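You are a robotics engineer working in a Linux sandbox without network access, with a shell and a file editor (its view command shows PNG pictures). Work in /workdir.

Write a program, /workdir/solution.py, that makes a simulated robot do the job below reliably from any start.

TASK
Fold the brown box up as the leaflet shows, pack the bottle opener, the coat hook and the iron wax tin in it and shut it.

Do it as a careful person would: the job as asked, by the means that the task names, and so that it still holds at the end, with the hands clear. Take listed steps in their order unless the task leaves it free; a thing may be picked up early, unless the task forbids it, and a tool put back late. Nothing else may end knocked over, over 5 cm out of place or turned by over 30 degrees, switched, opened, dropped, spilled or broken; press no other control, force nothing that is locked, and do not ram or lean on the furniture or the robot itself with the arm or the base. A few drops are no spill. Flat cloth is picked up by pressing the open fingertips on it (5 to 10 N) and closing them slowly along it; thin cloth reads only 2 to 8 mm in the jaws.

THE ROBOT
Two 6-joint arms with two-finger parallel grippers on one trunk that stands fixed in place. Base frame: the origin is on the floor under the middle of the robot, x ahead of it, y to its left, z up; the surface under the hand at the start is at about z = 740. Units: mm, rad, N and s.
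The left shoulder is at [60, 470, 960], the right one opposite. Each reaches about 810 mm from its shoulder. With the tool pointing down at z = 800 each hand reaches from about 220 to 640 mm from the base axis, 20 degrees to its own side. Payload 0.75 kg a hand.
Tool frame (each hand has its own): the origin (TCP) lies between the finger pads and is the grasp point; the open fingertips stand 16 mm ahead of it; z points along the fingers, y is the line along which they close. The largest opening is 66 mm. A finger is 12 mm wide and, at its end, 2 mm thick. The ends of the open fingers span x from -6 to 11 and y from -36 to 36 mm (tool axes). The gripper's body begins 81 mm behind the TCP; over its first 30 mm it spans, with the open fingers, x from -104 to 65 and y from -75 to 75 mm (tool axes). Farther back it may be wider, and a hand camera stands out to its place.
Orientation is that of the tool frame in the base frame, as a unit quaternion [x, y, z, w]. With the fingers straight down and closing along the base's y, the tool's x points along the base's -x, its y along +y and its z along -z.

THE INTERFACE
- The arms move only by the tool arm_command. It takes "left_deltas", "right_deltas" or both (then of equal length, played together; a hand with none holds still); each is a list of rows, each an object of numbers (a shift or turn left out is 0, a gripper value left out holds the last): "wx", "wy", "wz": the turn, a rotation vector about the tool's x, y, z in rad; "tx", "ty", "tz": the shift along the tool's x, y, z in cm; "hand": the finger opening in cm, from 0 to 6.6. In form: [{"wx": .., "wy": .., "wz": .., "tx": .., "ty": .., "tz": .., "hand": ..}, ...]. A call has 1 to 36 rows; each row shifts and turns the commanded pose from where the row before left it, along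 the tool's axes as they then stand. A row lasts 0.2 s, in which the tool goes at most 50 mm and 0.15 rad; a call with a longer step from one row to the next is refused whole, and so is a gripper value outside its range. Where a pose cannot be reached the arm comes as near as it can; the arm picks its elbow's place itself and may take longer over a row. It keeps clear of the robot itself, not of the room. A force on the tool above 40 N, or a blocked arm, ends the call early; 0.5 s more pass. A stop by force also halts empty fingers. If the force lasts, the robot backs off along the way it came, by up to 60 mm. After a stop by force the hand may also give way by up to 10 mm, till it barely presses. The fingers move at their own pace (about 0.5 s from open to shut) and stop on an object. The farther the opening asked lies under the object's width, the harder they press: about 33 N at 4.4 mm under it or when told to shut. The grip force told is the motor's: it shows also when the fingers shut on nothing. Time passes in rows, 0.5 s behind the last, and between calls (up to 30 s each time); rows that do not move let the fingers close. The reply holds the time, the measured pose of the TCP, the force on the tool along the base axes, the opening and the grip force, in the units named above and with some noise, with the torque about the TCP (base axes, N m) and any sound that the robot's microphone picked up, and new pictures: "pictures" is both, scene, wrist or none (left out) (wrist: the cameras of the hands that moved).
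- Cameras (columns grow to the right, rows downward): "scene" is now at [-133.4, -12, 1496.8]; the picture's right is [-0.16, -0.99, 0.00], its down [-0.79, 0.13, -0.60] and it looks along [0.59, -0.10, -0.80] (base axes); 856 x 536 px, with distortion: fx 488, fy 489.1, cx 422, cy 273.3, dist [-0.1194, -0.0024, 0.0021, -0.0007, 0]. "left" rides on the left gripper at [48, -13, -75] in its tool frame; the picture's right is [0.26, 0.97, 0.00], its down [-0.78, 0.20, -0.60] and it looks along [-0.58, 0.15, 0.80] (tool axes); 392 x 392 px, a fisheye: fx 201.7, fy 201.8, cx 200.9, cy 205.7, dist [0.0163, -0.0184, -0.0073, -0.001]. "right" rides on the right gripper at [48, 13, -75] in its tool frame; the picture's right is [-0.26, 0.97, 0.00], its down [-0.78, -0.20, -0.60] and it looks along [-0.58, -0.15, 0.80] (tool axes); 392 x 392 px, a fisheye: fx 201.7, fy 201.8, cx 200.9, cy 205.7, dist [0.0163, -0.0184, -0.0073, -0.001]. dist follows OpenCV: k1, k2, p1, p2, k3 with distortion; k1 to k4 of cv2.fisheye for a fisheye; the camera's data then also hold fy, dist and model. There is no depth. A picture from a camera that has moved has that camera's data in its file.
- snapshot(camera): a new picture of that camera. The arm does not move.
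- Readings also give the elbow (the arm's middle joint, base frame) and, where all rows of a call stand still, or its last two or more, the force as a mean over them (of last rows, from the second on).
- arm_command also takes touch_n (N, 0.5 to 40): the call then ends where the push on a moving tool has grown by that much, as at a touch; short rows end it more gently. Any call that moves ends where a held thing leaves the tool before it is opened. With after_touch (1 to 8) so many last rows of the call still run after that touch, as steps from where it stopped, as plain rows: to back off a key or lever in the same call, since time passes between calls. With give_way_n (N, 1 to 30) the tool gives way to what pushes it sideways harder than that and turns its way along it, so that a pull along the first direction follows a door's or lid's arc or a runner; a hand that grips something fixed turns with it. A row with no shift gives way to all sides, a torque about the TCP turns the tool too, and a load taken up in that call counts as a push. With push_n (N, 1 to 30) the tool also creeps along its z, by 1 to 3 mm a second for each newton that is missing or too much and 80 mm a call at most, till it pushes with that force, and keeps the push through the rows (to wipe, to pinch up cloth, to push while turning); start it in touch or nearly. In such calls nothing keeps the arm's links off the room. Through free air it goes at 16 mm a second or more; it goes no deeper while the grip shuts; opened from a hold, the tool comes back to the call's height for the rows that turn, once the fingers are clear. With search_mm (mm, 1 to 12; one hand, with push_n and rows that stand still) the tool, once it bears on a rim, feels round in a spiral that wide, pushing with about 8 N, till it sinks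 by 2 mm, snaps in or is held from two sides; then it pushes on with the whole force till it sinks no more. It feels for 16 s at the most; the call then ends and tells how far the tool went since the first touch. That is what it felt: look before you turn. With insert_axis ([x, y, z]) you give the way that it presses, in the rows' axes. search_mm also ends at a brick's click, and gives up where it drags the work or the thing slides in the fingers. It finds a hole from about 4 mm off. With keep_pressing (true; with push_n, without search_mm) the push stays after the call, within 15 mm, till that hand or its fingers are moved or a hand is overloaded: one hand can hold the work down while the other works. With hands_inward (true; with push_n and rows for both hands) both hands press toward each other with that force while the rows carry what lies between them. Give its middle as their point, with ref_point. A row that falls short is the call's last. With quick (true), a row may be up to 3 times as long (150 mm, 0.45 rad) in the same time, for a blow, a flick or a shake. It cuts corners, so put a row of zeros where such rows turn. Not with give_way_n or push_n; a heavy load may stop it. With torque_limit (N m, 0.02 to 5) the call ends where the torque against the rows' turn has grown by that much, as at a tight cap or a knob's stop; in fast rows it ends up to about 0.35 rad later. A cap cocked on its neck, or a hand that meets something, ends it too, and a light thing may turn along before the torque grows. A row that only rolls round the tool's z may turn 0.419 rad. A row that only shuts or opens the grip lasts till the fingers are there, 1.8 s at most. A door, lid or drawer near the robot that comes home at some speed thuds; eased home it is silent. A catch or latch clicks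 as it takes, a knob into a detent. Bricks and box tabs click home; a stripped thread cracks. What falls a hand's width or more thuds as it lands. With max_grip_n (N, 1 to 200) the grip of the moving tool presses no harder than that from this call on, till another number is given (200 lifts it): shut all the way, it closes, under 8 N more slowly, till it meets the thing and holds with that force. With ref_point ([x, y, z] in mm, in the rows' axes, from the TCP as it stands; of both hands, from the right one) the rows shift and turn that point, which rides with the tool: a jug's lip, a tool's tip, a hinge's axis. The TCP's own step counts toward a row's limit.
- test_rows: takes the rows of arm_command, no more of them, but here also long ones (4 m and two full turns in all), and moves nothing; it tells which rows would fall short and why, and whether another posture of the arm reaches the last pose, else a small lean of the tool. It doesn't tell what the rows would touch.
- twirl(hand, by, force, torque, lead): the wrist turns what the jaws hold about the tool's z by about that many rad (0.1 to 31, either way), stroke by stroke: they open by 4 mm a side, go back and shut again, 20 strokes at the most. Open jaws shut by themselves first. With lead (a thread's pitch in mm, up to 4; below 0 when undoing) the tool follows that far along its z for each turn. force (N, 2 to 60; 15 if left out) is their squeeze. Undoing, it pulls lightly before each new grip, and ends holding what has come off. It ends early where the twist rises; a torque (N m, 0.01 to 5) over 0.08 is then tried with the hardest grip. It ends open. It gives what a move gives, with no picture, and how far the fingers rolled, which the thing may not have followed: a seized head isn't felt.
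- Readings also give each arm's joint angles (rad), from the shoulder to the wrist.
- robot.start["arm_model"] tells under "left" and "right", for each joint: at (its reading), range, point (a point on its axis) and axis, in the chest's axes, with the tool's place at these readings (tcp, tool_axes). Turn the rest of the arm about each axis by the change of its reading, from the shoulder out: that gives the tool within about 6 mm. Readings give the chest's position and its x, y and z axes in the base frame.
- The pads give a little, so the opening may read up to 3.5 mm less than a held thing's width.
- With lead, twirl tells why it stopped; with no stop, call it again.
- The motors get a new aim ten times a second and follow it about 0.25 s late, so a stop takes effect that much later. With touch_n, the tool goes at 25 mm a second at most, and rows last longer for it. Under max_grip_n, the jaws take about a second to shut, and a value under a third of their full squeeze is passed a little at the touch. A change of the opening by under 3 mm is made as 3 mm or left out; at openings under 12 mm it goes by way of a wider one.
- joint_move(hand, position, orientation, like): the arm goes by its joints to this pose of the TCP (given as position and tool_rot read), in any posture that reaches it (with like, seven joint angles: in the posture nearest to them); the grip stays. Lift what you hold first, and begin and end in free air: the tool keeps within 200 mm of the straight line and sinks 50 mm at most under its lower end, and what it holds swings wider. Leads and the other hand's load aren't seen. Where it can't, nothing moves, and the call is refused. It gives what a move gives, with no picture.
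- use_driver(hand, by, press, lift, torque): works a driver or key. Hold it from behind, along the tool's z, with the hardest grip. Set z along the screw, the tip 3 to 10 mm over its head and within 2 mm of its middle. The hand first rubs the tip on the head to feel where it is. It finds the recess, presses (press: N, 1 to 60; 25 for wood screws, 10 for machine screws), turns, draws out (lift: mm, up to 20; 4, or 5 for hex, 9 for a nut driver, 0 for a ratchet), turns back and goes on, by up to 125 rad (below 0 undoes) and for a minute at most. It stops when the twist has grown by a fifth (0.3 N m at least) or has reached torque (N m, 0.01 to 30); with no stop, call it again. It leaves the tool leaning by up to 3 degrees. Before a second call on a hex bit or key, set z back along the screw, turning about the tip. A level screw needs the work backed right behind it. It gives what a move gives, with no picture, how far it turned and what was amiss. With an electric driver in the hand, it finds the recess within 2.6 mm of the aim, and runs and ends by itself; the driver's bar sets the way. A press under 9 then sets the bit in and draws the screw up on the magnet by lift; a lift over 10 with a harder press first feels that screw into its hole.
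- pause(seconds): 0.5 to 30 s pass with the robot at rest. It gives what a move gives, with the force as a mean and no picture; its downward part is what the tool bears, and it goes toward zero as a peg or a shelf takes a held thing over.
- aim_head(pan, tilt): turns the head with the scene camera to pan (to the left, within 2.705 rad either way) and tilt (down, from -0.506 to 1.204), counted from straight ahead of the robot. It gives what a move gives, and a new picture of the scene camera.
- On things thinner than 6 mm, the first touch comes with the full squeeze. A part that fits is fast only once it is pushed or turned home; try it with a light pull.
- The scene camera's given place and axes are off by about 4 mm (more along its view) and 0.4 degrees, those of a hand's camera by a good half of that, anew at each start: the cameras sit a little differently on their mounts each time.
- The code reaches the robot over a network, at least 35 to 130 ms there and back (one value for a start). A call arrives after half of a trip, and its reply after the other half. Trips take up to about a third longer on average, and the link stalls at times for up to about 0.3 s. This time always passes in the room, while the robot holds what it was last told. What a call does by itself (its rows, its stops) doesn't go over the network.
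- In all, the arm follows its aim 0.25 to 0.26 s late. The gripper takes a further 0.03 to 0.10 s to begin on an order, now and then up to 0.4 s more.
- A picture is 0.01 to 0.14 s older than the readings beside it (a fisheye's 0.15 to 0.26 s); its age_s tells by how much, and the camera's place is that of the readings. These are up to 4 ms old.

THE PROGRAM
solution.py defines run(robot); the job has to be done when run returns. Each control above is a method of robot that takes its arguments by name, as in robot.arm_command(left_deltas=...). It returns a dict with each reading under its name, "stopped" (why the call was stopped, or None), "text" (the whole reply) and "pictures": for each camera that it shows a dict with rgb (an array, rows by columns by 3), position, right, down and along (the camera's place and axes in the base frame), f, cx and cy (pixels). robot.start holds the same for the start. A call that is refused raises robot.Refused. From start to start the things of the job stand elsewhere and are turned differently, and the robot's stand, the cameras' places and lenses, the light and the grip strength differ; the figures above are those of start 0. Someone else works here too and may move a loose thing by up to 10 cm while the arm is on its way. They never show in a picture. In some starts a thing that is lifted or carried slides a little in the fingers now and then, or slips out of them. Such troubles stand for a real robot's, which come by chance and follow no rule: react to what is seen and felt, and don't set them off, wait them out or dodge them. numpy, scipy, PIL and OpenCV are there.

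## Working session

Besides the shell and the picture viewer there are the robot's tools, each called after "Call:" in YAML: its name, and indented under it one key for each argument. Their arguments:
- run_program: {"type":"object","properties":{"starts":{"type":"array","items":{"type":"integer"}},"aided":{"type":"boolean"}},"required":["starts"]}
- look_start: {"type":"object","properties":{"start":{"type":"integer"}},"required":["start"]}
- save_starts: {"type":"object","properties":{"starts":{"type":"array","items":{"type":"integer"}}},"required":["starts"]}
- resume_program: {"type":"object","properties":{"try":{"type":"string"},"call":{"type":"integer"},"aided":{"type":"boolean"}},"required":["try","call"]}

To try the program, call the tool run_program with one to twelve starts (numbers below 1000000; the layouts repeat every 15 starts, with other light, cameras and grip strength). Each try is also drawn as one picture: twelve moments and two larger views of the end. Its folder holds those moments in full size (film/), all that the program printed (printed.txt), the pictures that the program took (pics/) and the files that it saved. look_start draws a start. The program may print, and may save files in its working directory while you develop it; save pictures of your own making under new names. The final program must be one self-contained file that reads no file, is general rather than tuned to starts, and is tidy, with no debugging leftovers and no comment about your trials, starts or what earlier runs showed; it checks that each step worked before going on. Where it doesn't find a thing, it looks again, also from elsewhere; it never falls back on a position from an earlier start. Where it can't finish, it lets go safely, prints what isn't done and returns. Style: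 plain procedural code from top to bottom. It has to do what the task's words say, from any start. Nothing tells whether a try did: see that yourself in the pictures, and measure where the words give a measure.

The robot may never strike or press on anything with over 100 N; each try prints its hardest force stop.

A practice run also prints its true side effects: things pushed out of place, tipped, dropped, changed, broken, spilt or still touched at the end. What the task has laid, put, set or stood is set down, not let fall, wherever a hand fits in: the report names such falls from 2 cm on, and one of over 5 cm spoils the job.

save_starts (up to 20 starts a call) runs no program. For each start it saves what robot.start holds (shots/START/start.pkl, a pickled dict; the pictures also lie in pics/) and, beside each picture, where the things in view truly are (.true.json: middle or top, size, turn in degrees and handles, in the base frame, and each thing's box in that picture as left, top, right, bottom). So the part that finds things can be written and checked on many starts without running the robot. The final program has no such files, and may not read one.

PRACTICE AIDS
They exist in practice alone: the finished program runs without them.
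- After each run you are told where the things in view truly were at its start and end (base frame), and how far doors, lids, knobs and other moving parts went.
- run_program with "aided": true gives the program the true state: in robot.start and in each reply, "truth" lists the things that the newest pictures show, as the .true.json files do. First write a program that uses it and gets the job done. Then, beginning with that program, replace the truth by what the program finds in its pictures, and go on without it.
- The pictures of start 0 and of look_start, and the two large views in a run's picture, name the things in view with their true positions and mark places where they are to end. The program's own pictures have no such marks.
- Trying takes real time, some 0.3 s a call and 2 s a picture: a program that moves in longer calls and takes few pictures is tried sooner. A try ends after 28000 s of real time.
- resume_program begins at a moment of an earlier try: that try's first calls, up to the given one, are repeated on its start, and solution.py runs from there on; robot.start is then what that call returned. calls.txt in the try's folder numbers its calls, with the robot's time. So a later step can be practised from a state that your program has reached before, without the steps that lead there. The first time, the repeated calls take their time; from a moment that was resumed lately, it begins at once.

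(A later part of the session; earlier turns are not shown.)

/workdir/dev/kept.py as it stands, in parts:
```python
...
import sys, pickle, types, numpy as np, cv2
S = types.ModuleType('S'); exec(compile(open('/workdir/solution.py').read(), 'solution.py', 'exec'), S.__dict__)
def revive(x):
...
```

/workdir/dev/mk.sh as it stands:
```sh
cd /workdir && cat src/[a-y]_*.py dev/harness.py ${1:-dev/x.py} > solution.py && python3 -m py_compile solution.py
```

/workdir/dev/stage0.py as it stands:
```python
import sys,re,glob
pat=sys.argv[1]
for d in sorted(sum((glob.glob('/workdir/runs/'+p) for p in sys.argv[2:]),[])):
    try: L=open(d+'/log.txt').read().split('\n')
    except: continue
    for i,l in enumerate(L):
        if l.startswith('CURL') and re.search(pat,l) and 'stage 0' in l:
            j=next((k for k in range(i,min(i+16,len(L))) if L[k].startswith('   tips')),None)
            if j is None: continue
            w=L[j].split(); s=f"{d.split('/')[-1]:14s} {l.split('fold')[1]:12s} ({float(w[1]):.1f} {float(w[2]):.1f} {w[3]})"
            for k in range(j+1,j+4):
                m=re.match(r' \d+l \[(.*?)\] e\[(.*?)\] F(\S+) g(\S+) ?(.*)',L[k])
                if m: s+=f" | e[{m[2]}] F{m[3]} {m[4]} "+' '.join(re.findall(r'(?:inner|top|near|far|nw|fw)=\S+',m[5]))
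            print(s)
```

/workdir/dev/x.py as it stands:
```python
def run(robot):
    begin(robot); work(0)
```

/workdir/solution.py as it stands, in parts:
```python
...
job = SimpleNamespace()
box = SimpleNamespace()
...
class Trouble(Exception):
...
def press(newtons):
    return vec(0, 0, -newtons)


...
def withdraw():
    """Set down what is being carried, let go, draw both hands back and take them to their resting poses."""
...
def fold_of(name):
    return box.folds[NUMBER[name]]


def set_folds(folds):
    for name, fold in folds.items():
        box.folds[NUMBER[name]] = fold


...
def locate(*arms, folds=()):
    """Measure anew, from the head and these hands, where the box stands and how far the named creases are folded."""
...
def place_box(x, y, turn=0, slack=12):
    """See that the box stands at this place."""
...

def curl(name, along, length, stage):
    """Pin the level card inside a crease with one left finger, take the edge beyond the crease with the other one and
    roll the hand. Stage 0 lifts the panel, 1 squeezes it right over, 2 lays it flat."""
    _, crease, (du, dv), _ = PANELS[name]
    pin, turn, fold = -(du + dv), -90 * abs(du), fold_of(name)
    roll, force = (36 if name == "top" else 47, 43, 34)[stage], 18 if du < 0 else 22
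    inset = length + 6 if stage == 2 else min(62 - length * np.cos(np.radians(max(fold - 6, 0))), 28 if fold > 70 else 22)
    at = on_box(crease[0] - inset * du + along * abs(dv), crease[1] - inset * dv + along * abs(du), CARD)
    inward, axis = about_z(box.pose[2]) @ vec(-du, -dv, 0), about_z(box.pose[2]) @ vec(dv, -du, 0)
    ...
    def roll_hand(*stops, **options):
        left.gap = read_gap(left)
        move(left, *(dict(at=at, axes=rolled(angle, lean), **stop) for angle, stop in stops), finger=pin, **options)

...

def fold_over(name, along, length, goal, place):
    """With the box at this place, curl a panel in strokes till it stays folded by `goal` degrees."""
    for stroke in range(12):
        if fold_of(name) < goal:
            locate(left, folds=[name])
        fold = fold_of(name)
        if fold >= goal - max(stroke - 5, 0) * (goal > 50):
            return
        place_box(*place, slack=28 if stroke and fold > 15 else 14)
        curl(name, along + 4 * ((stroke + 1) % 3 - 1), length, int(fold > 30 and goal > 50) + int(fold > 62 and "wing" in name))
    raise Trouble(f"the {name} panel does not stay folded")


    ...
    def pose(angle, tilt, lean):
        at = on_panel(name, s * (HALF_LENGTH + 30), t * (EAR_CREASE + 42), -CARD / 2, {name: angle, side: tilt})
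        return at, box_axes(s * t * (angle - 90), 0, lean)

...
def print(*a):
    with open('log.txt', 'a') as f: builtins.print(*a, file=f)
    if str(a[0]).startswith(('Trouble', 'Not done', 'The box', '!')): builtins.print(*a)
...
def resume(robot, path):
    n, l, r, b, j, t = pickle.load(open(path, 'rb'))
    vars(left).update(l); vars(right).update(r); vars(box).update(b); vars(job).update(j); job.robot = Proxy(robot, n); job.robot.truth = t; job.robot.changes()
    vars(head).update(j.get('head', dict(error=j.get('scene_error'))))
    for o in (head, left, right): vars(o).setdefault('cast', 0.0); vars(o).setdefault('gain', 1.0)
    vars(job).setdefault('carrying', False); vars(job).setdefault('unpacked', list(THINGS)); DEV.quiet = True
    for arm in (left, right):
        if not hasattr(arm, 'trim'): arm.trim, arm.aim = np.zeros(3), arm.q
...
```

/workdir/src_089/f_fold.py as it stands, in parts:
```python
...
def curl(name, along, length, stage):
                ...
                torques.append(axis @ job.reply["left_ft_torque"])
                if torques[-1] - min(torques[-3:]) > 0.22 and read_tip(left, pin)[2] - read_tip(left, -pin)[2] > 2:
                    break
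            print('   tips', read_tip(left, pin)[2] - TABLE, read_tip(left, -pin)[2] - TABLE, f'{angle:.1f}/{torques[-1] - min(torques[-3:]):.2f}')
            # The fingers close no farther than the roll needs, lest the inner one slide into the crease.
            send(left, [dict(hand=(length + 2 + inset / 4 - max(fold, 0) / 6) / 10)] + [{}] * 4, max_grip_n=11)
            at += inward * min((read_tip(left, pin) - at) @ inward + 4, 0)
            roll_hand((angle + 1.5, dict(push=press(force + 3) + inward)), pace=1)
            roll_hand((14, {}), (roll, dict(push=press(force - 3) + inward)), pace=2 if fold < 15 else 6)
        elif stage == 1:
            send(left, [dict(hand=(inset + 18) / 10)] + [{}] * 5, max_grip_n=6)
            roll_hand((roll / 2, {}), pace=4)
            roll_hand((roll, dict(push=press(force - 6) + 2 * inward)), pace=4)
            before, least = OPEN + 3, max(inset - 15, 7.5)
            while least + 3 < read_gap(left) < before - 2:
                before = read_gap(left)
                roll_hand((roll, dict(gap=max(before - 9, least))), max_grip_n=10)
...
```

```bash
cd /workdir && for s in 2031 2033 2035; do echo == $s; grep -n "passed its limit" -B7 -A6 runs/090_start$s/log.txt | cut -c1-150; done; python3 dev/stage0.py 'far wing' '090_*' | cut -c1-220
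```

```text
== 2031
28- 115l [-111 10 0] e[-0 1 0] F11 g66.0/0 box=395,185,0/1/0
29- 116l [-111 10 0] e[-1 1 -0] F12 g66.0/0 box=394,185,0/1/0
30- 117l [-111 10 0] e[-2 1 -0] F13 g66.0/0 
31-   tips 2.5354451954974593 -2.755279529802692 -5.2/0.05
32- 118l [-111 10 0] e[-2 1 -0] F12 g64.3/9 box=393,185,0/1/0
33- 119l [-110 10 1] e[-2 1 -0] F26 g64.3/9 near=2.1
34- 120 stop [-0.5, 0.0, 7.3] [305.5, 185.6, 771.0] [330.8, -401.8, 999.1]
35: 120l [-100 10 27] e[-3 2 -4] F7 g52.4/0 box=406,186,0/1/0 near=27.3 stopped in row 33 (left hand): the force on the tool passed its limit at 40 N 
36-Trouble in folding the sides: the left arm was stopped on its way
37-#122 where ['fold_sides:968', 'fold_over:873', 'curl:840', 'roll_hand:815', 'move:288', 'send:242'] box=416,185,1/1/0
38-#129 seen 471 0.012 0.97 [415.8 182.7   1.6] near:24.5 
39-#144 seen 290 0.011 0.96 [390.2 191.9   0.6] box=391,195,1/0/0
40-CURL near inset 16 stage 0 fold 24 lean 0
41- 148l [-108 10 2] e[-1 -1 -0] F27 g65.6/0 box=391,195,0/0/0
== 2033
269-CURL far wing inset 22 stage 0 fold 16 lean 0
270- 553l [98 216 2] e[-1 -0 -0] F25 g66.0/0 
271- 554l [98 216 2] e[-1 -0 -0] F22 g66.0/1 
272-   tips 2.523737868620401 0.822086229544766 -1.6/0.00
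273- 555l [98 216 2] e[-2 -0 -1] F23 g61.9/11 box=359,47,1/6/0
274- 556l [96 216 3] e[-0 -1 -0] F16 g61.4/10 fw=17.6
275- 557 stop [0.3, 1.0, 3.3] [408.7, 269.6, 771.9] [323.6, -397.5, 1003.9]
276: 557l [86 216 25] e[-4 2 -6] F3 g43.5/0 box=356,42,1/10/0 fw=35.4 stopped in row 10 (left hand): the force on the tool passed its limit at 40 N (t
277-Trouble in folding the wings: the left arm was stopped on its way
278-#559 where ['fold_wings:1038', 'fold_over:873', 'curl:840', 'roll_hand:815', 'move:288', 'send:242'] box=355,41,1/10/0 fw=34.1
279-#566 seen 364 0.009 0.95 [360.   41.7  10.4] far wing:28.1 
280-#575 seen 374 0.009 0.76 [367.1  46.3   5.3] box=361,46,0/5/0
281-CURL far wing inset 22 stage 0 fold 28 lean 0
282- 579l [98 212 2] e[0 0 -1] F25 g66.0/1 box=361,46,1/5/0
== 2035
38- 144l [-111 14 1] e[-1 0 0] F8 g66.0/0 box=390,197,0/1/0
39- 145l [-111 14 1] e[-1 1 1] F9 g66.0/0 
40- 146l [-111 14 1] e[-1 1 0] F12 g65.0/0 box=389,198,0/1/0
41-   tips 2.867590019267027 -0.3272442935583513 -3.6/0.78
42- 147l [-111 14 1] e[-4 1 0] F12 g59.5/10 box=387,197,0/1/0
43- 148l [-111 14 2] e[-4 1 -0] F24 g59.3/10 near=7.4
44- 149 stop [1.1, -0.7, 5.7] [296.8, 207.3, 774.2] [321.3, -403.4, 997.4]
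45: 149l [-101 14 25] e[-4 2 -4] F6 g51.5/0 box=397,197,0/0/0 front=0.9 near=25.3 stopped in row 31 (left hand): the force on the tool passed its limi
46-Trouble in folding the sides: the left arm was stopped on its way
47-#151 where ['fold_sides:968', 'fold_over:873', 'curl:840', 'roll_hand:815', 'move:288', 'send:242'] box=405,196,0/1/0
48-#158 seen 443 0.008 0.97 [411.6 195.5   1.5] near:22.0 
49-#173 seen 291 0.008 0.95 [390.1 188.3   1.3] box=384,189,1/1/0 front=0.0
50-CURL near inset 15 stage 0 fold 22 lean 0
51- 177l [-109 10 2] e[0 0 -0] F23 g65.8/0 box=384,189,0/1/0
090_start2030   -0 lean 0   (2.3 -0.7 -3.2/1.30) | e[2 -0 -0] F25 61.2/10  | e[4 -0 -0] F16 60.9/10 fw=3.1 | e[-7 3 -6] F25 45.5/0 fw=7.5
090_start2030   8 lean 0    (2.0 -0.8 -2.8/0.96) | e[1 -0 -1] F25 60.0/9  | e[4 0 -0] F15 59.7/10 fw=11.2 | e[-2 2 -5] F18 46.4/0 fw=21.2
090_start2030   22 lean 0   (2.3 0.6 -1.6/0.00) | e[-3 1 -1] F25 58.0/9  | e[1 0 -1] F15 57.4/11 fw=25.2 | e[-3 1 -6] F16 42.3/0 fw=87.4
090_start2031   1 lean 0    (2.3 -0.3 -2.4/0.31) | e[-1 -1 -1] F27 62.6/10  | e[1 -1 -0] F16 62.6/9 fw=3.9 | e[-5 0 -7] F22 44.5/0 
090_start2031   5 lean 0    (2.2 -0.6 -3.2/1.03) | e[3 -1 -0] F24 59.5/10  | e[4 -1 0] F14 59.5/9 fw=7.4 | e[-1 0 -5] F18 45.6/0 fw=64.8
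090_start2031   29 lean 0   (2.2 0.6 -1.6/0.00) | e[-5 -1 -1] F30 50.3/9 fw=40.5 | e[-1 -1 -0] F17 44.2/2 fw=53.7 | e[-2 1 -2] F28 41.1/0 fw=94.3
090_start2032   -0 lean 0   (1.3 -1.8 -2.8/0.48) | e[-0 2 -2] F23 62.0/10  | e[1 2 -1] F12 61.7/9 fw=3.5 | e[-6 3 -7] F20 46.2/0 fw=9.0
090_start2032   9 lean 0    (1.0 -1.9 -2.8/0.40) | e[1 1 -2] F23 61.7/9  | e[3 1 -1] F14 61.4/9 fw=13.0 | e[-3 2 -8] F16 43.7/0 fw=24.4
090_start2032   21 lean 0   (1.2 -0.5 -1.6/0.00) | e[-3 1 -2] F25 58.3/10  | e[-0 1 -1] F15 57.4/10 fw=29.0 | e[-4 0 -7] F21 42.2/0 fw=93.2
090_start2033   1 lean 0    (2.4 -0.4 -2.8/0.90) | e[1 -1 -0] F23 61.9/10  | e[3 -1 0] F15 61.7/9 fw=3.3 | e[-4 1 -7] F16 43.2/0 fw=14.0
090_start2033   16 lean 0   (2.5 0.8 -1.6/0.00) | e[-2 -0 -1] F23 61.9/11  | e[-0 -1 -0] F16 61.4/10 fw=17.6
090_start2033   28 lean 0   (2.3 1.0 -1.6/0.00) | e[-5 -1 -1] F28 51.3/9 fw=36.2 | e[-1 -1 -1] F18 45.6/4 fw=49.5 | e[-1 0 -2] F24 40.5/0 fw=94.5
090_start2034   1 lean 0    (2.3 -0.1 -2.8/0.29) | e[-0 -2 -0] F26 63.1/9  | e[1 -2 -0] F17 63.1/9 fw=3.6 | e[-4 0 -6] F21 46.4/0 fw=0.5
090_start2034   1 lean 0    (2.8 0.1 -3.6/1.41) | e[3 -2 0] F25 61.9/9  | e[4 -2 1] F17 61.9/9 fw=3.1 | e[-4 0 -6] F20 46.0/0 fw=8.7
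090_start2034   9 lean 0    (2.5 0.0 -2.8/0.83) | e[1 -2 -0] F24 62.7/9  | e[2 -2 0] F16 62.3/10 fw=12.2 | e[-3 -0 -6] F17 44.8/0 fw=66.1
090_start2035   1 lean 0    (2.6 0.3 -2.8/0.78) | e[1 -1 0] F26 61.4/10  | e[3 -1 1] F14 61.1/10 fw=3.3 | e[-4 2 -7] F16 43.9/0 fw=10.4
090_start2035   13 lean 0   (2.9 0.3 -2.8/1.10) | e[2 -1 0] F24 61.4/9  | e[4 -1 1] F16 61.1/10 fw=13.3 | e[-2 2 -6] F19 44.7/0 fw=67.2
090_start2035   30 lean 0   (2.5 0.8 -1.6/0.00) | e[-7 -2 -1] F31 48.4/10 fw=45.5 | e[-0 -2 -0] F16 45.0/2 fw=54.1 | e[-2 0 -1] F25 40.8/0 fw=96.0
090_start2036   0 lean 0    (2.3 -0.7 -3.2/0.77) | e[0 -2 -0] F26 62.5/9  | e[2 -2 -0] F18 62.5/9 fw=3.1 | e[-4 0 -6] F21 47.5/0 fw=8.7
090_start2036   11 lean 0   (2.3 -0.5 -3.2/0.23) | e[2 -0 -0] F25 62.0/8  | e[3 0 -0] F17 61.5/9 fw=11.5 | e[-1 1 -7] F17 44.0/0 fw=65.3
090_start2037   0 lean 0    (2.1 -0.7 -3.2/1.27) | e[2 0 -0] F22 60.8/9  | e[4 0 -0] F16 60.6/9 fw=3.3 | e[-2 2 -5] F20 47.3/0 fw=10.8
090_start2037   12 lean 0   (2.1 -0.5 -2.8/0.32) | e[1 -1 -1] F23 58.7/9  | e[4 -1 -0] F15 58.4/10 fw=14.5 | e[-2 3 -5] F20 45.8/0 fw=22.1
090_start2037   22 lean 0   (2.3 0.9 -1.6/0.00) | e[-3 -1 -1] F25 56.1/9  | e[1 -1 -1] F14 55.4/9 fw=26.2 | e[-3 0 -5] F21 42.7/0 fw=86.3
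090_start2038   1 lean 0    (1.7 -1.0 -2.8/0.74) | e[0 -1 -1] F22 62.1/10  | e[2 -1 -1] F16 61.8/10 fw=3.7 | e[-4 1 -7] F17 44.1/0 fw=8.7
090_start2038   9 lean 0    (1.7 -0.9 -2.8/0.40) | e[1 -2 -1] F23 61.2/10  | e[3 -1 -1] F14 60.9/10 fw=12.1 | e[-3 2 -7] F19 45.0/0 fw=64.0
090_start2038   26 lean 0   (2.0 0.5 -1.6/0.00) | e[-7 -1 -1] F27 48.3/9 fw=45.7 | e[0 -1 -1] F14 44.7/2 fw=54.3 | e[-2 1 -2] F26 41.1/0 fw=95.8
090_start2039   -0 lean 0   (2.5 -0.1 -3.2/1.28) | e[2 -2 0] F25 61.4/12  | e[3 -2 0] F14 61.2/11 fw=3.2 | e[-5 1 -6] F24 44.4/0 fw=8.7
090_start2039   10 lean 0   (2.6 0.1 -2.8/0.87) | e[1 -2 -0] F23 60.2/11  | e[4 -2 0] F14 59.8/9 fw=12.4 | e[-3 2 -5] F20 43.9/0 fw=25.7
090_start2039   25 lean 0   (2.4 0.8 -1.6/0.00) | e[-5 -2 -1] F25 57.6/11  | e[-1 -2 -0] F16 55.9/10 fw=31.2 | e[-5 -1 -5] F20 41.3/0 fw=92.5
090_start2041   0 lean 0    (2.1 -0.8 -2.8/0.75) | e[0 -2 -1] F26 61.0/9  | e[3 -2 -0] F16 60.7/8 fw=3.6 | e[-4 1 -6] F23 44.8/0 fw=10.2
090_start2041   10 lean 0   (2.4 -0.8 -3.6/1.28) | e[2 -1 -0] F22 61.0/9  | e[3 -1 0] F13 60.7/10 fw=13.0 | e[-2 3 -7] F19 44.4/0 fw=66.3
090_start2041   29 lean 0   (2.0 0.2 -1.6/0.00) | e[-4 -1 -1] F26 51.1/8 fw=37.7 | e[-0 -1 -1] F17 44.0/3 fw=53.1 | e[-1 2 -2] F27 41.1/0 fw=93.6
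090_start2042   1 lean 0    (2.6 0.0 -3.2/0.38) | e[0 -2 -0] F24 64.7/9  | e[1 -2 0] F17 64.4/9 fw=3.7 | e[-5 0 -7] F17 46.2/0 fw=0.2
090_start2042   1 lean 0    (2.6 -0.0 -3.2/0.29) | e[2 -2 0] F22 61.4/9  | e[4 -1 0] F14 61.4/10 fw=3.4 | e[-4 2 -6] F16 45.5/0 fw=0.2
090_start2042   2 lean 0    (2.5 -0.0 -3.2/0.42) | e[2 -1 0] F25 63.0/10  | e[3 -1 0] F16 63.0/8 fw=3.3 | e[-4 2 -7] F16 44.9/0 fw=0.3
090_start2042   1 lean 0    (2.4 -0.1 -3.2/0.36) | e[1 -2 -0] F22 63.4/9  | e[2 -2 0] F15 63.0/9 fw=3.4 | e[-4 2 -6] F18 47.2/0 fw=0.2
090_start2042   1 lean 0    (2.5 -0.1 -3.2/0.62) | e[1 -2 0] F25 63.4/10  | e[2 -2 1] F16 63.4/8 fw=3.7 | e[-4 1 -6] F18 46.5/0 fw=0.2
090_start2042   2 lean 0    (2.6 -0.2 -3.2/1.06) | e[1 -0 0] F27 62.4/9  | e[2 -1 0] F18 62.0/9 fw=3.3 | e[-4 2 -7] F21 45.2/0 fw=0.4
090_start2042   2 lean 0    (2.3 -0.3 -3.2/0.72) | e[0 -2 -0] F28 64.7/10  | e[1 -2 0] F19 64.4/8 fw=3.6 | e[-5 1 -8] F18 44.9/0 fw=0.6
090_start2042   2 lean 0    (2.4 -0.2 -3.6/0.91) | e[2 -0 0] F24 63.0/10  | e[3 -0 0] F16 63.0/9 fw=3.0 | e[-3 2 -7] F18 45.9/0 fw=0.5
090_start2042   2 lean 0    (2.5 -0.3 -3.6/0.74) | e[2 -2 0] F23 62.4/9  | e[4 -2 1] F16 62.0/9 fw=3.9 | e[-3 1 -7] F16 44.9/0 fw=0.8
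090_start2042   2 lean 0    (2.3 -0.3 -3.6/0.25) | e[1 -2 0] F25 62.7/9  | e[3 -2 1] F18 62.4/9 fw=3.9 | e[-4 1 -7] F17 44.9/0 fw=0.7
090_start2042   2 lean 0    (2.4 -0.1 -3.6/0.39) | e[1 -2 0] F23 63.4/8  | e[2 -2 0] F15 63.4/9 fw=3.7 | e[-4 1 -6] F18 46.5/0 fw=1.5
090_start2042   3 lean 0    (2.9 0.1 -4.0/0.99) | e[2 -3 1] F23 63.4/9  | e[3 -2 1] F16 63.4/10 fw=4.3 | e[-3 3 -7] F16 44.6/0 fw=15.6
090_start2042   15 lean 0   (2.4 1.4 -1.6/0.00) | e[-1 -1 -0] F26 62.0/9 fw=16.3 | e[1 -1 0] F18 61.4/9 fw=20.0 | e[-3 -0 -7] F18 43.6/0 fw=88.6
```

```bash
cd /workdir && python3 dev/stage0.py 'near wing' '090_*' | cut -c1-200; python3 dev/stage0.py 'far inset' '090_*' | cut -c1-200;  python3 dev/stage0.py 'near inset' '090_*' | cut -c1-200
```

```text
090_start2030   1 lean 0    (2.8 -0.0 -2.8/0.79) | e[-1 0 -0] F13 61.2/10  | e[-4 0 -0] F27 61.2/9 nw=3.0 | e[-1 -0 -4] F24 48.4/5 nw=71.2
090_start2031   -1 lean 0   (2.1 -3.3 -5.2/0.00) | e[-1 0 -0] F12 61.2/10  | e[-3 0 -1] F25 61.2/11 nw=2.5 | e[1 2 -6] F18 44.5/0 nw=33.2
090_start2031   27 lean 0   (2.7 1.3 -1.6/0.00) | e[-3 1 -0] F10 45.2/4 nw=41.0 | e[-3 1 -1] F27 43.9/1 nw=44.9 | e[-2 1 -2] F26 39.4/0 nw=90.2
090_start2032   1 lean 0    (2.0 -0.7 -2.8/0.64) | e[-3 1 -1] F11 58.9/9  | e[-4 1 -1] F20 58.9/9 nw=2.8 | e[1 2 -6] F18 45.3/0 nw=4.4
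090_start2032   4 lean 0    (1.9 -0.6 -2.8/0.73) | e[-2 1 -1] F11 58.3/9  | e[-4 1 -1] F22 58.0/10 nw=7.3 | e[-2 1 -5] F20 46.2/2 nw=71.4
090_start2033   -1 lean 0   (2.5 -2.8 -5.2/0.05) | e[-0 1 -0] F11 62.1/9  | e[-2 1 -0] F24 61.9/10 nw=2.5 | e[1 1 -7] F17 43.4/0 nw=34.5
090_start2033   30 lean 0   (2.3 0.8 -1.6/0.00) | e[-3 1 -0] F11 44.5/5 nw=41.2 | e[-3 1 -1] F23 43.4/3 nw=44.9 | e[-1 1 -2] F25 37.4/0 nw=93.0
090_start2034   -1 lean 0   (2.7 -3.0 -5.2/0.07) | e[-1 1 0] F10 61.6/10  | e[-3 1 -1] F24 61.2/10 nw=2.7 | e[1 1 -5] F22 47.9/7 nw=76.0
090_start2035   0 lean 0    (2.9 -0.2 -3.2/0.36) | e[-2 1 0] F12 59.0/9  | e[-4 1 -0] F27 58.8/9 nw=2.5 | e[2 1 -6] F21 43.4/0 nw=15.2
090_start2035   13 lean 0   (3.0 -0.1 -3.2/0.34) | e[-3 1 0] F14 55.6/9  | e[-4 1 -0] F28 55.4/10 nw=18.4 | e[1 1 -5] F22 42.4/0 nw=86.0
090_start2036   1 lean 0    (3.1 0.4 -2.8/0.96) | e[-2 1 0] F16 59.8/9  | e[-4 0 0] F29 59.5/10 nw=2.8 | e[-1 0 -3] F26 48.5/8 nw=69.7
090_start2037   -1 lean 0   (2.2 -2.8 -5.2/0.00) | e[-2 -0 0] F10 61.9/10  | e[-4 -0 -1] F25 61.7/9 nw=2.4 | e[1 1 -7] F16 44.8/0 nw=31.3
090_start2037   24 lean 0   (2.4 1.0 -1.6/0.00) | e[-3 0 -0] F11 45.4/4 nw=40.8 | e[-3 1 -1] F24 44.2/2 nw=44.4 | e[-2 1 -2] F26 40.2/0 nw=88.9
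090_start2038   -1 lean 0   (2.2 -2.8 -5.2/0.00) | e[-1 1 -0] F12 60.9/10  | e[-4 1 -1] F23 60.6/9 nw=2.8 | e[1 2 -7] F16 44.1/0 nw=31.0
090_start2038   25 lean 0   (1.9 0.5 -1.6/0.00) | e[-2 1 -0] F9 45.6/5 nw=40.5 | e[-3 1 -1] F25 44.1/1 nw=45.4 | e[-1 1 -3] F27 38.7/0 nw=92.0
090_start2039   1 lean 0    (2.5 -0.6 -3.2/0.59) | e[-3 1 0] F10 58.8/10  | e[-4 1 -0] F25 58.7/9 nw=2.9 | e[-0 1 -5] F21 46.9/0 nw=11.2
090_start2039   10 lean 0   (2.6 -0.5 -3.2/0.65) | e[-3 1 -0] F17 55.1/11 nw=12.3 | e[-4 0 -0] F27 54.7/11 nw=14.2 | e[-0 2 -5] F22 41.8/0 nw=31.7
090_start2039   25 lean 0   (2.6 1.0 -1.6/0.00) | e[-2 1 0] F10 45.2/4 nw=38.9 | e[-3 1 -0] F26 44.0/1 nw=42.5 | e[-2 2 -2] F27 39.1/0 nw=88.9
090_start2041   -2 lean 0   (2.7 -2.6 -5.2/0.00) | e[-2 0 -0] F10 62.9/9  | e[-3 0 -0] F26 62.9/10 nw=3.2 | e[1 0 -5] F23 48.5/7 nw=77.6
090_start2042   1 lean 0    (3.0 -0.0 -3.2/0.58) | e[-3 1 0] F11 56.1/9  | e[-4 2 -0] F26 55.8/9 nw=2.4 | e[0 2 -5] F23 44.6/0 nw=3.2
090_start2042   3 lean 0    (3.0 -0.1 -3.2/0.61) | e[-4 1 0] F12 54.1/9  | e[-4 1 -0] F20 53.8/9 nw=5.6 | e[-2 1 -3] F23 46.2/0 nw=65.9
090_start2030   -0 lean 0   (2.5 -0.4 -2.8/0.91) | e[0 -1 -0] F24 62.6/11  | e[2 -1 -0] F16 62.3/11 far=3.1 | e[-2 2 -4] F24 52.5/0 far=6.9
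090_start2030   7 lean 0    (2.5 -0.4 -3.2/1.26) | e[1 -0 -0] F25 61.2/10  | e[3 -0 0] F17 61.2/10 far=9.7 | e[-2 3 -4] F26 52.2/0 far=61.8
090_start2030   27 lean 0   (2.3 0.8 -1.6/0.00) | e[-5 -1 -1] F30 53.6/8 far=37.7 | e[0 -1 0] F17 51.3/2 far=44.0 | e[-1 2 -1] F27 48.1/0 far=86.3
090_start2031   0 lean 0    (2.4 -0.4 -2.8/1.15) | e[1 -2 -0] F27 62.6/9  | e[2 -2 0] F18 62.6/9 far=2.8 | e[-2 1 -3] F26 53.7/0 far=6.2
090_start2031   7 lean 0    (2.6 -0.2 -3.2/0.93) | e[3 -1 0] F25 59.5/10  | e[4 -1 0] F16 59.2/9 far=8.7 | e[-1 2 -3] F26 52.0/0 far=57.4
090_start2031   30 lean 0   (2.5 1.3 -1.6/0.00) | e[-3 -0 -1] F27 57.8/9  | e[-2 -0 -0] F18 53.0/5 far=40.1 | e[-3 1 -2] F27 49.0/0 far=84.5
090_start2032   0 lean 0    (1.4 -1.9 -3.6/1.15) | e[4 0 -1] F19 58.9/9  | e[4 0 -1] F13 58.6/9 far=2.2 | e[-3 3 -4] F24 51.1/0 far=4.6
090_start2032   3 lean 0    (1.4 -1.8 -3.6/0.93) | e[4 0 -1] F19 58.3/9  | e[3 0 -1] F13 58.3/9 far=7.0 | e[-3 3 -3] F25 52.4/0 far=55.7
090_start2032   23 lean 0   (1.3 0.0 -1.6/0.00) | e[-4 1 -2] F26 57.4/9  | e[-2 0 -1] F17 51.8/5 far=41.2 | e[-3 2 -2] F25 48.7/0 far=84.1
090_start2033   0 lean 0    (2.7 -0.1 -3.2/1.17) | e[2 -1 0] F25 62.1/10  | e[4 -1 1] F15 61.9/10 far=2.9 | e[-4 2 -4] F22 50.2/0 far=17.8
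090_start2033   17 lean 0   (2.9 1.4 -1.6/0.00) | e[-3 -1 -0] F25 59.0/10  | e[1 -2 0] F16 58.7/10 far=21.3 | e[-3 -0 -3] F25 50.0/0 far=75.6
090_start2034   1 lean 0    (2.7 0.2 -3.2/0.62) | e[2 -2 0] F23 60.4/10  | e[4 -2 1] F15 60.4/9 far=3.1 | e[-3 1 -3] F23 51.7/0 far=13.0
090_start2034   13 lean 0   (2.4 0.0 -3.2/0.28) | e[1 -2 0] F24 61.2/10  | e[3 -2 1] F15 60.8/9 far=15.9 | e[-3 1 -4] F20 49.8/0 far=68.6
090_start2035   1 lean 0    (3.0 0.4 -2.8/0.90) | e[1 -1 0] F25 61.4/9  | e[3 -1 1] F16 61.1/9 far=2.9 | e[-4 1 -4] F26 50.2/0 far=5.1
090_start2035   5 lean 0    (3.0 0.4 -2.8/1.20) | e[1 -2 0] F25 62.1/10  | e[3 -2 1] F16 61.9/10 far=7.8 | e[-2 1 -4] F21 48.6/0 near=85.7 far=22.7
090_start2035   20 lean 0   (3.0 1.8 -1.6/0.00) | e[-3 -2 -0] F25 58.2/10  | e[1 -2 0] F17 57.7/10 far=24.9 | e[-3 -0 -3] F24 49.9/0 
090_start2035   24 lean 0   (2.8 1.4 -1.6/0.00) | e[-3 -2 -0] F26 59.0/10  | e[0 -2 0] F18 58.5/10 far=28.1 | e[-3 -1 -3] F24 48.9/0 far=82.4
090_start2036   -0 lean 0   (2.4 -0.5 -3.2/0.35) | e[0 -1 -0] F25 62.0/9  | e[2 -1 0] F17 61.5/9 far=2.9 | e[-2 2 -3] F25 53.8/0 far=8.1
090_start2036   8 lean 0    (2.5 -0.6 -3.6/0.90) | e[2 -1 -0] F24 60.8/9  | e[4 -1 0] F16 60.5/10 far=10.4 | e[-2 1 -3] F22 51.0/0 far=62.5
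090_start2036   26 lean 0   (2.4 1.5 -1.6/0.00) | e[-3 -2 -1] F26 54.0/9  | e[2 -1 0] F15 51.2/4 far=38.9 | e[1 1 -1] F26 48.0/0 far=82.0
090_start2037   -0 lean 0   (2.4 -0.3 -3.2/0.72) | e[1 -1 -0] F25 60.5/9  | e[3 -1 0] F15 60.3/10 far=2.8 | e[-2 2 -4] F24 52.1/0 far=5.2
090_start2037   5 lean 0    (2.2 -0.6 -2.8/0.78) | e[1 -1 -0] F23 61.0/10  | e[3 -1 -0] F15 60.9/10 far=8.0 | e[-1 2 -3] F20 52.1/2 far=60.1
090_start2037   27 lean 0   (2.5 1.3 -1.6/0.00) | e[-4 -1 -1] F27 53.1/8 far=34.2 | e[1 -0 -0] F15 51.0/2 far=40.5 | e[-2 2 -1] F27 48.0/0 far=77.9
090_start2038   0 lean 0    (2.0 -0.7 -2.8/0.58) | e[1 -1 -0] F22 61.5/10  | e[3 -1 -0] F14 61.2/9 far=2.8 | e[-5 1 -5] F26 50.4/0 far=7.9
090_start2038   8 lean 0    (2.1 -0.7 -3.2/1.10) | e[2 -3 -1] F23 61.5/9  | e[4 -2 -0] F15 61.2/10 far=10.7 | e[-3 1 -5] F23 49.2/0 far=21.2
090_start2038   20 lean 0   (2.1 1.0 -1.6/0.00) | e[-2 -3 -1] F25 58.8/10  | e[2 -3 -0] F15 58.2/10 far=24.6 | e[-3 -0 -3] F24 49.8/0 far=76.4
090_start2039   1 lean 0    (2.9 0.3 -2.8/0.58) | e[0 -2 0] F24 60.0/10  | e[3 -2 1] F15 59.8/10 far=3.1 | e[-4 1 -3] F22 50.3/0 far=5.6
090_start2039   6 lean 0    (2.7 0.2 -2.4/0.36) | e[-2 -2 -0] F26 63.1/11  | e[-0 -2 0] F18 62.9/10 far=8.4 | e[-3 0 -5] F19 49.5/0 near=87.6 far=22.3
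090_start2039   19 lean 0   (2.8 1.3 -1.6/0.00) | e[-3 -2 -0] F25 60.0/11  | e[-0 -2 0] F15 59.3/10 far=21.9 | e[-4 -1 -3] F23 50.0/0 far=75.4
090_start2041   0 lean 0    (2.0 -0.8 -3.6/0.83) | e[1 -1 -0] F22 61.0/10  | e[3 -1 0] F15 61.0/9 far=3.1 | e[-3 4 -4] F26 51.1/0 far=9.7
090_start2041   10 lean 0   (2.4 -0.5 -3.2/0.53) | e[0 -1 -0] F26 61.4/8  | e[2 -1 -0] F16 61.0/9 far=12.4 | e[-2 2 -4] F22 51.4/0 far=66.3
090_start2042   -0 lean 0   (2.8 0.0 -3.6/1.02) | e[3 -2 0] F22 61.1/9  | e[4 -2 1] F15 60.7/9 far=2.7 | e[-4 3 -4] F24 51.2/0 
090_start2042   3 lean 0    (2.6 -0.0 -3.6/0.61) | e[4 -2 0] F22 60.4/9  | e[4 -2 0] F16 60.4/10 far=5.3 | e[-2 3 -4] F24 50.5/0 far=9.2
090_start2042   10 lean 0   (2.6 0.0 -3.2/0.47) | e[1 -3 0] F23 63.4/10  | e[2 -3 1] F16 63.4/9 far=11.6 | e[-2 1 -5] F19 51.5/0 far=62.9
090_start2030   1 lean 0    (3.0 0.2 -3.2/0.25) | e[-3 -1 1] F11 57.4/11  | e[-4 -0 0] F24 57.1/10 near=2.0 | e[-0 -0 -3] F25 49.6/0 near=5.4
090_start2030   5 lean 0    (3.0 0.2 -3.2/0.24) | e[-2 0 1] F10 60.6/9  | e[-4 0 0] F28 60.0/9 near=7.9 | e[2 1 -4] F23 49.3/0 near=26.2
090_start2030   20 lean 0   (2.9 1.7 -1.6/0.00) | e[-2 0 0] F12 53.1/6 near=27.6 | e[-4 1 0] F24 52.8/4 near=29.9 | e[-2 0 -2] F26 48.1/0 near=76.9
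090_start2031   0 lean 0    (2.5 -2.8 -5.2/0.05) | e[-2 1 -0] F12 64.3/9  | e[-2 1 -0] F26 64.3/9 near=2.1
090_start2031   24 lean 0   (2.8 1.4 -1.6/0.00) | e[-3 0 0] F11 52.4/6 near=29.3 | e[-4 0 -0] F26 51.7/5 near=31.3 | e[-2 1 -2] F28 46.2/0 near=80.5
090_start2032   19 lean 0   (2.8 1.4 -1.6/0.00) | e[-2 -0 -0] F13 58.6/9  | e[-4 -0 -0] F24 58.6/9 near=2.0 | e[-0 1 -4] F22 47.7/0 near=0.9
090_start2032   2 lean 0    (2.7 0.1 -2.8/0.53) | e[-2 0 0] F13 58.9/10  | e[-4 1 -0] F26 58.6/9 near=3.2 | e[-2 2 -4] F25 50.2/0 near=20.6
090_start2032   17 lean 0   (2.7 1.8 -1.6/0.00) | e[-2 2 0] F11 53.0/5 near=22.1 | e[-4 2 -0] F26 52.7/4 near=24.1 | e[-2 3 -2] F28 49.0/0 near=70.9
090_start2033   1 lean 0    (2.9 -2.4 -5.2/0.00) | e[-1 -1 0] F12 60.5/9  | e[-4 -1 0] F25 60.4/10 near=2.3 | e[-0 -1 -2] F26 54.1/4 near=60.7
090_start2034   1 lean 0    (2.9 -2.3 -5.2/0.00) | e[-0 2 0] F11 61.2/10  | e[-2 2 -0] F24 61.2/9 near=2.3 | e[0 3 -5] F23 50.5/0 near=25.0
090_start2034   20 lean 0   (3.1 1.4 -1.6/0.00) | e[-0 2 0] F11 53.6/7  | e[-4 2 -0] F27 52.8/6 near=27.5 | e[-2 2 -2] F28 48.3/0 near=75.4
090_start2035   0 lean 0    (2.9 -0.2 -3.6/0.87) | e[-3 1 0] F13 57.7/8  | e[-4 1 -0] F28 57.7/8 near=1.8 | e[0 2 -4] F25 48.9/0 near=5.6
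090_start2035   5 lean 0    (2.9 -0.3 -3.6/0.78) | e[-4 1 0] F12 59.5/10  | e[-4 1 -0] F24 59.3/10 near=7.4
090_start2035   22 lean 0   (3.0 1.7 -1.6/0.00) | e[-1 1 0] F12 53.8/8 near=26.8 | e[-3 1 -0] F24 53.6/7 near=29.3 | e[-1 1 -2] F27 50.4/20 near=72.9
090_start2036   1 lean 0    (3.6 0.6 -3.2/1.04) | e[-3 0 1] F15 59.2/8  | e[-4 0 1] F25 59.2/10 near=2.0 | e[-1 1 -3] F25 50.5/0 near=19.7
090_start2036   15 lean 0   (3.7 0.9 -3.2/0.94) | e[-3 0 1] F12 54.5/8  | e[-4 -0 1] F27 54.2/7 near=21.6 | e[-2 1 -2] F28 49.5/0 near=71.2
090_start2037   1 lean 0    (2.7 -2.5 -5.2/0.01) | e[-1 -0 -0] F12 60.3/10  | e[-4 -0 -0] F24 60.2/9 near=2.1 | e[-1 0 -3] F25 53.6/0 near=60.5
090_start2038   0 lean 0    (2.5 -3.1 -5.2/0.06) | e[-2 1 -0] F12 61.2/10  | e[-4 1 -0] F26 60.9/10 near=2.7 | e[-1 3 -5] F21 49.2/0 near=26.2
090_start2038   25 lean 0   (2.4 0.8 -1.6/0.00) | e[-1 2 -0] F10 52.5/5 near=28.6 | e[-3 2 -0] F26 51.9/4 near=31.4 | e[-1 2 -3] F27 45.9/0 near=81.0
090_start2039   1 lean 0    (2.8 -0.4 -3.6/0.72) | e[-5 2 1] F10 56.4/7 near=0.8 | e[-4 2 -0] F25 56.3/6 near=2.3 | e[-1 3 -3] F24 49.3/0 near=10.6
090_start2039   9 lean 0    (3.1 -0.1 -3.6/0.68) | e[-5 2 0] F11 54.7/5  | e[-4 2 -0] F19 54.6/5 near=12.5 | e[-0 3 -2] F24 48.5/0 near=11.2
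090_start2039   9 lean 0    (3.0 -0.1 -3.2/0.48) | e[-2 2 0] F12 57.0/8 near=13.3 | e[-4 2 0] F24 56.8/7 near=15.4 | e[-1 2 -3] F24 50.0/0 near=71.2
090_start2041   1 lean 0    (2.8 -2.5 -5.2/0.11) | e[-2 0 -0] F13 61.8/10  | e[-4 0 -0] F25 61.4/8 near=1.9 | e[-1 -0 -3] F27 54.0/2 near=61.3
090_start2042   1 lean 0    (3.4 0.0 -3.6/0.74) | e[-3 1 0] F12 56.1/6  | e[-4 2 0] F24 56.1/6 near=1.7 | e[-1 2 -2] F25 50.5/0 near=0.7
090_start2042   0 lean 0    (2.9 -0.0 -3.2/0.30) | e[-4 2 0] F10 55.8/6  | e[-4 2 -0] F23 55.4/6 near=2.5 | e[-1 2 -2] F26 50.2/0 near=5.9
090_start2042   5 lean 0    (3.2 -0.1 -3.6/0.76) | e[-5 1 1] F12 56.1/10  | e[-4 1 -0] F24 56.1/9 near=7.6 | e[-2 2 -2] F28 53.1/0 near=14.5
090_start2042   12 lean 0   (2.9 -0.2 -3.2/0.56) | e[-3 1 0] F11 53.1/6 near=15.5 | e[-4 1 -0] F24 53.1/5 near=17.2 | e[-2 2 -2] F29 48.8/0 near=68.1
```

```bash
cd /workdir && sed -i 's/(roll, dict(push=press(force - 3) + inward))/(roll, dict(push=press(force - 6) + inward))/' src/f_fold.py && awk '/^MARK 7/{p=1} p' runs/090_start2042/log.txt | grep -v "^ [0-9]*[lr] \|tips" | sed -n 1,24p | cut -c1-160;  awk '/^MARK 7/{p=1} p' runs/090_start2042/log.txt | grep -A14 "CURL far wing" | sed -n 1,16p | cut -c1-160
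```

```text
MARK 7 call=484 t=866 box=365,98,0/0/0 front=89.5 inner=99.0 nbe=93.3 nfe=89.6 near=88.7 fbe=92.8 ffe=89.6 far=89.7 top=80.0
#487 seen 469 0.014 0.88 [363.9  99.6  -0.2] near wing:1.2 
#496 seen 371 0.012 0.78 [383.5  72.2   0.6] box=384,71,0/0/0 near=89.5
CURL near wing inset 22 stage 0 fold 1 lean 0
#514 seen 563 0.014 0.92 [387.7  75.    1.7] near wing:3.0 box=388,73,1/1/0
CURL near wing inset 22 stage 0 fold 3 lean 0
#532 seen 487 0.014 0.92 [391.4  76.3   2.7] near wing:31.7 box=392,74,1/2/0 nw=35.8
CURL near wing inset 22 stage 1 fold 32 lean 0
#548 seen 543 0.013 0.90 [390.1  77.1   2.7] near wing:93.4 box=391,75,1/2/0 nw=91.2
#551 seen 537 0.014 0.90 [390.2  77.    2.7] far wing:1.4 
#560 seen 360 0.011 0.76 [363.8  48.4   5.3] box=364,47,1/5/0
CURL far wing inset 22 stage 0 fold 1 lean 0
#573 held box=364,47,1/5/0
#578 seen 504 0.010 0.93 [358.   50.5   4. ] far wing:1.2 box=360,48,1/4/0
CURL far wing inset 22 stage 0 fold 1 lean 0
#596 seen 542 0.009 0.94 [353.9  52.7   3.5] far wing:1.5 box=356,51,1/4/0
CURL far wing inset 22 stage 0 fold 2 lean 0
#609 held box=356,52,1/3/0
#614 seen 528 0.011 0.94 [350.1  54.3   2.7] far wing:1.4 box=352,53,1/3/0
#623 seen 356 0.011 0.76 [366.   48.5   5.4] box=366,47,0/5/0
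CURL far wing inset 22 stage 0 fold 1 lean 0
#641 seen 527 0.010 0.94 [360.7  50.9   4.3] far wing:1.4 box=362,49,1/4/0
CURL far wing inset 22 stage 0 fold 1 lean 0
#654 held box=363,49,1/4/0
CURL far wing inset 22 stage 0 fold 1 lean 0
 564l [98 212 2] e[-0 -1 -0] F23 g66.0/0 
 565l [98 212 2] e[-0 -2 0] F23 g66.0/0 
 566l [98 212 2] e[-0 -2 -0] F24 g66.0/0 
 567l [98 212 2] e[-0 -2 0] F23 g66.0/0 
 568l [98 212 1] e[-0 -2 0] F24 g66.0/0 
 569l [98 212 1] e[0 -2 0] F23 g66.0/0 
   tips 2.635643649215808 0.04715692968250096 -3.2/0.38
 570l [98 212 1] e[0 -2 -0] F24 g64.7/9 box=365,47,1/5/0
 571l [97 212 2] e[1 -2 0] F17 g64.4/9 fw=3.7
 572l [87 212 27] e[-5 0 -7] F17 g46.2/0 fw=0.2
#573 held box=364,47,1/5/0
#578 seen 504 0.010 0.93 [358.   50.5   4. ] far wing:1.2 box=360,48,1/4/0
CURL far wing inset 22 stage 0 fold 1 lean 0
 582l [98 216 2] e[0 -1 -0] F23 g66.0/0 
 583l [98 216 2] e[0 -1 -0] F20 g66.0/0 
```

```bash
cd /workdir && cat > dev/x3.py <<'E'
import inspect
def variant(*pairs):
    src = SRC
    for a, b in pairs:
        assert a in src, a
        src = src.replace(a, b)
    g = globals(); exec(src, g)
def run(robot):
    global SRC
    whole = open('/workdir/solution.py').read()
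    SRC = whole[whole.index('def curl('):whole.index('def fold_over')]
    resume(robot, '/workdir/runs/090_start2042/mark_7.pkl')
    job.reply = robot.start; job.robot.n = 560
    box.pose[:] = 363.8, 48.4, 5.3; set_folds({'near wing': 93, 'far wing': 1})
    withdraw()
    steps = ('roll_hand((14, {}), (roll, dict(push=press(force - 6) + inward)), pace=2 if fold < 15 else 6)',
             '[roll_hand((a, {}), pace=2) for a in (0, 1.5, 3, 4.5, 6, 8, 10, 12, 14)]; roll_hand((roll, dict(push=press(force - 6) + inward)), pace=2)')
    for pairs in PLAN(steps):
        locate(left, folds=['far wing'])
        if fold_of('far wing') > 6: break
        place_box(367, 48, 5, slack=14)
        print('VARIANT', [b[:60] for a, b in pairs])
        variant(*pairs)
        curl('far wing', 212, 39.8, 0)
    locate(left, folds=['far wing'])
def PLAN(steps):
    return [[steps], [steps]]
E
sh dev/mk.sh dev/x3.py
```

```text
(no output)
```

Call:
resume_program:
  try: "090_start2042"
  call: 560
  aided: true

```text
start 2042: the program ran to its end; ended at 1094 s after 61 calls; force stops 0; side effects: none; picture: runs/091_start2042/film.png
truly, at the start (base frame, mm): brown box middle [448.0, 73.0, 741.0], turned -21.0 degrees; bottle opener middle [345.0, -273.0, 748.0], turned -87.0 degrees; brown box inside top [448.0, 75.0, 743.0], turned -21.0 degrees; coat hook middle [528.0, -336.0, 749.0], turned 5.0 degrees; iron wax tin middle [459.0, -231.0, 749.0], turned 28.0 degrees; brown box left side middle [339.0, 114.0, 741.0], turned to 0.0 degrees (shut 90.0, open 0.0); brown box left front ear middle [303.0, 18.0, 741.0], turned to -0.0 degrees (shut 90.0, open 0.0); brown box front wall middle [412.0, -22.0, 741.0], turned to -0.0 degrees (shut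 90.0, open 0.0); brown box left back ear middle [375.0, 208.0, 741.0], turned to 0.0 degrees (shut 90.0, open 0.0); brown box wall top middle [402.0, -48.0, 741.0], turned to -0.0 degrees (shut 90.0, open 0.0); brown box inner wall middle [392.0, -73.0, 741.0], turned to 0.0 degrees (shut 90.0, open 0.0); brown box back wall middle [483.0, 168.0, 741.0], turned to -0.0 degrees (shut 90.0, open 0.0); brown box right side middle [556.0, 32.0, 741.0], turned to 0.0 degrees (shut 90.0, open 0.0); brown box right front ear middle [520.0, -64.0, 741.0], turned to -0.0 degrees (shut 90.0, open 0.0); brown box left lid wing middle [420.0, 298.0, 741.0], turned to 0.0 degrees (shut 90.0, open 0.0); brown box lid middle [518.0, 257.0, 741.0], turned to 0.0 degrees (shut 90.0, open 0.0)
truly, at the end (base frame, mm): brown box middle [358.0, 50.0, 742.0], turned 4.0 degrees; bottle opener middle [345.0, -273.0, 748.0], turned -87.0 degrees; brown box inside top [357.0, 52.0, 743.0], turned 4.0 degrees; coat hook middle [528.0, -336.0, 749.0], turned 5.0 degrees; iron wax tin middle [459.0, -231.0, 749.0], turned 28.0 degrees; brown box right lid wing middle [448.0, 258.0, 742.0], turned to 0.6 degrees (shut 90.0, open 0.0); brown box lid middle [343.0, 247.0, 741.0], turned to 0.0 degrees (shut 90.0, open 0.0); brown box lid flap middle [337.0, 338.0, 742.0], turned to 0.3 degrees (shut 90.0, open 0.0); brown box right back ear middle [416.0, 126.0, 766.0], turned to 92.6 degrees (shut 90.0, open 0.0); brown box back wall middle [350.0, 151.0, 742.0], turned to -0.0 degrees (shut 90.0, open 0.0); brown box left lid wing middle [257.0, 244.0, 760.0], turned to 91.1 degrees (shut 90.0, open 0.0); brown box left back ear middle [288.0, 117.0, 766.0], turned to 93.2 degrees (shut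 90.0, open 0.0); brown box right side middle [449.0, 57.0, 766.0], turned to 89.6 degrees (shut 90.0, open 0.0); brown box left side middle [266.0, 43.0, 766.0], turned to 89.3 degrees (shut 90.0, open 0.0); brown box wall top middle [363.0, -23.0, 791.0], turned to 80.1 degrees (shut 90.0, open 0.0); brown box inner wall middle [363.0, -19.0, 768.0], turned to 98.9 degrees (shut 90.0, open 0.0)
truly, parts that move: brown box left side turns from 90 (shut) to 0 (open) degrees: 0 at the start, 0 to 144 on the way, 89.3 at the end; brown box left front ear turns from 90 (shut) to 0 (open) degrees: -0 at the start, -17.3 to 147.7 on the way, 89.6 at the end; brown box front wall turns from 90 (shut) to 0 (open) degrees: -0 at the start, -2.3 to 90.6 on the way, 89.5 at the end; brown box left back ear turns from 90 (shut) to 0 (open) degrees: 0 at the start, -17.6 to 158.9 on the way, 93.2 at the end; brown box wall top turns from 90 (shut) to 0 (open) degrees: -0 at the start, -0.2 to 98.4 on the way, 80.1 at the end; brown box inner wall turns from 90 (shut) to 0 (open) degrees: 0 at the start, -1.3 to 109.2 on the way, 98.9 at the end; brown box back wall turns from 90 (shut) to 0 (open) degrees: -0 at the start, -1 to 0.6 on the way, -0 at the end; brown box right side turns from 90 (shut) to 0 (open) degrees: 0 at the start, 0 to 147.6 on the way, 89.6 at the end
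```

```bash
cd /workdir && cat runs/091_start2042/log.txt | cut -c1-140 | sed -n 1,60p
```

```text
#567 seen 473 0.014 0.95 [363.3  48.5   5.1] far wing:-0.4 box=364,47,1/5/0 nw=91.1 near=89.4
VARIANT ['[roll_hand((a, {}), pace=2) for a in (0, 1.5, 3, 4.5, 6, 8, ']
CURL far wing inset 22 stage 0 fold -0 lean 0
 571l [98 212 2] e[0 0 -0] F29 g66.0/0 
 572l [98 212 2] e[0 0 -0] F24 g66.0/0 
 573l [98 212 2] e[0 0 0] F24 g66.0/0 
 574l [98 212 2] e[0 -0 -0] F24 g66.0/0 
 575l [98 212 1] e[1 -0 -0] F23 g66.0/0 
 576l [98 212 1] e[1 -0 0] F24 g66.0/0 
   tips 2.5854561737440918 -0.008889915227882739 -3.2/0.28
 577l [98 212 1] e[1 -0 0] F22 g63.7/9 box=365,47,1/5/0
 578l [97 212 2] e[1 -0 1] F14 g63.4/9 fw=4.0
 579l [97 212 3] e[2 -0 0] F14 g63.4/9 fw=6.3
 580l [97 212 4] e[2 -0 0] F13 g63.4/9 fw=8.1
 581l [97 212 5] e[2 -0 0] F13 g63.0/9 fw=10.2
 582l [96 212 5] e[1 0 0] F12 g63.0/9 fw=12.1
 583l [96 212 6] e[1 1 0] F14 g62.7/9 fw=13.6
 584l [96 212 7] e[-5 1 -1] F15 g48.8/0 box=366,47,1/5/0 fw=0.2
 585l [89 212 7] e[1 1 -0] F11 g47.9/0 box=365,47,1/5/0
 586l [88 212 8] e[-0 2 -0] F12 g47.9/0 box=364,48,1/5/0
 587l [88 212 9] e[-0 2 -0] F15 g47.9/0 
 588l [81 212 21] e[-1 3 -1] F25 g46.9/0 
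#594 seen 523 0.010 0.94 [358.9  50.3   4.4] far wing:1.5 box=361,48,1/4/0
VARIANT ['[roll_hand((a, {}), pace=2) for a in (0, 1.5, 3, 4.5, 6, 8, ']
CURL far wing inset 22 stage 0 fold 1 lean 0
 598l [98 212 2] e[0 -0 -0] F24 g66.0/1 
 599l [98 212 2] e[0 -1 -0] F22 g66.0/2 
 600l [98 212 2] e[0 -1 0] F23 g66.0/1 
 601l [98 212 2] e[0 -1 -0] F22 g66.0/1 
 602l [98 212 1] e[0 -1 0] F22 g66.0/2 
 603l [98 212 1] e[0 -1 0] F23 g66.0/1 
   tips 2.491713521055999 0.03923621675698996 -3.2/0.36
 604l [98 212 1] e[2 -1 0] F22 g61.4/9 box=362,49,1/4/0
 605l [96 212 2] e[4 -1 1] F14 g61.4/9 fw=3.6
 606l [96 212 3] e[4 -1 1] F13 g61.1/10 fw=6.3
 607l [96 212 4] e[4 -1 0] F12 g61.1/9 fw=8.0
 608l [96 212 5] e[3 -0 0] F11 g61.1/9 box=362,49,1/5/0 fw=9.9
 609l [96 212 5] e[2 0 0] F13 g60.7/9 fw=11.5
 610l [96 212 6] e[2 1 0] F13 g60.7/8 fw=13.3
 611l [96 212 7] e[1 1 -0] F14 g60.4/9 fw=15.9
 612l [95 212 8] e[-3 2 -1] F14 g51.8/0 fw=0.5
 613l [91 212 8] e[-1 2 -1] F13 g47.9/0 
 614l [89 212 9] e[0 2 -0] F13 g47.5/0 box=361,49,1/5/0
 615l [82 212 20] e[-1 4 -1] F23 g46.5/0 
#621 seen 532 0.009 0.94 [355.6  52.    4.1] far wing:1.9 box=358,50,1/4/0
```

```bash
cd /workdir && python3 - <<'E'
t=open('dev/x3.py').read()
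t=t[:t.index('def PLAN')]+'''def PLAN(steps):
    return [[steps, ('max_grip_n=11', f'max_grip_n={g}')] for g in (13, 15, 17, 20)]
'''
open('dev/x3.py','w').write(t)
E
sh dev/mk.sh dev/x3.py
```

```text
(no output)
```

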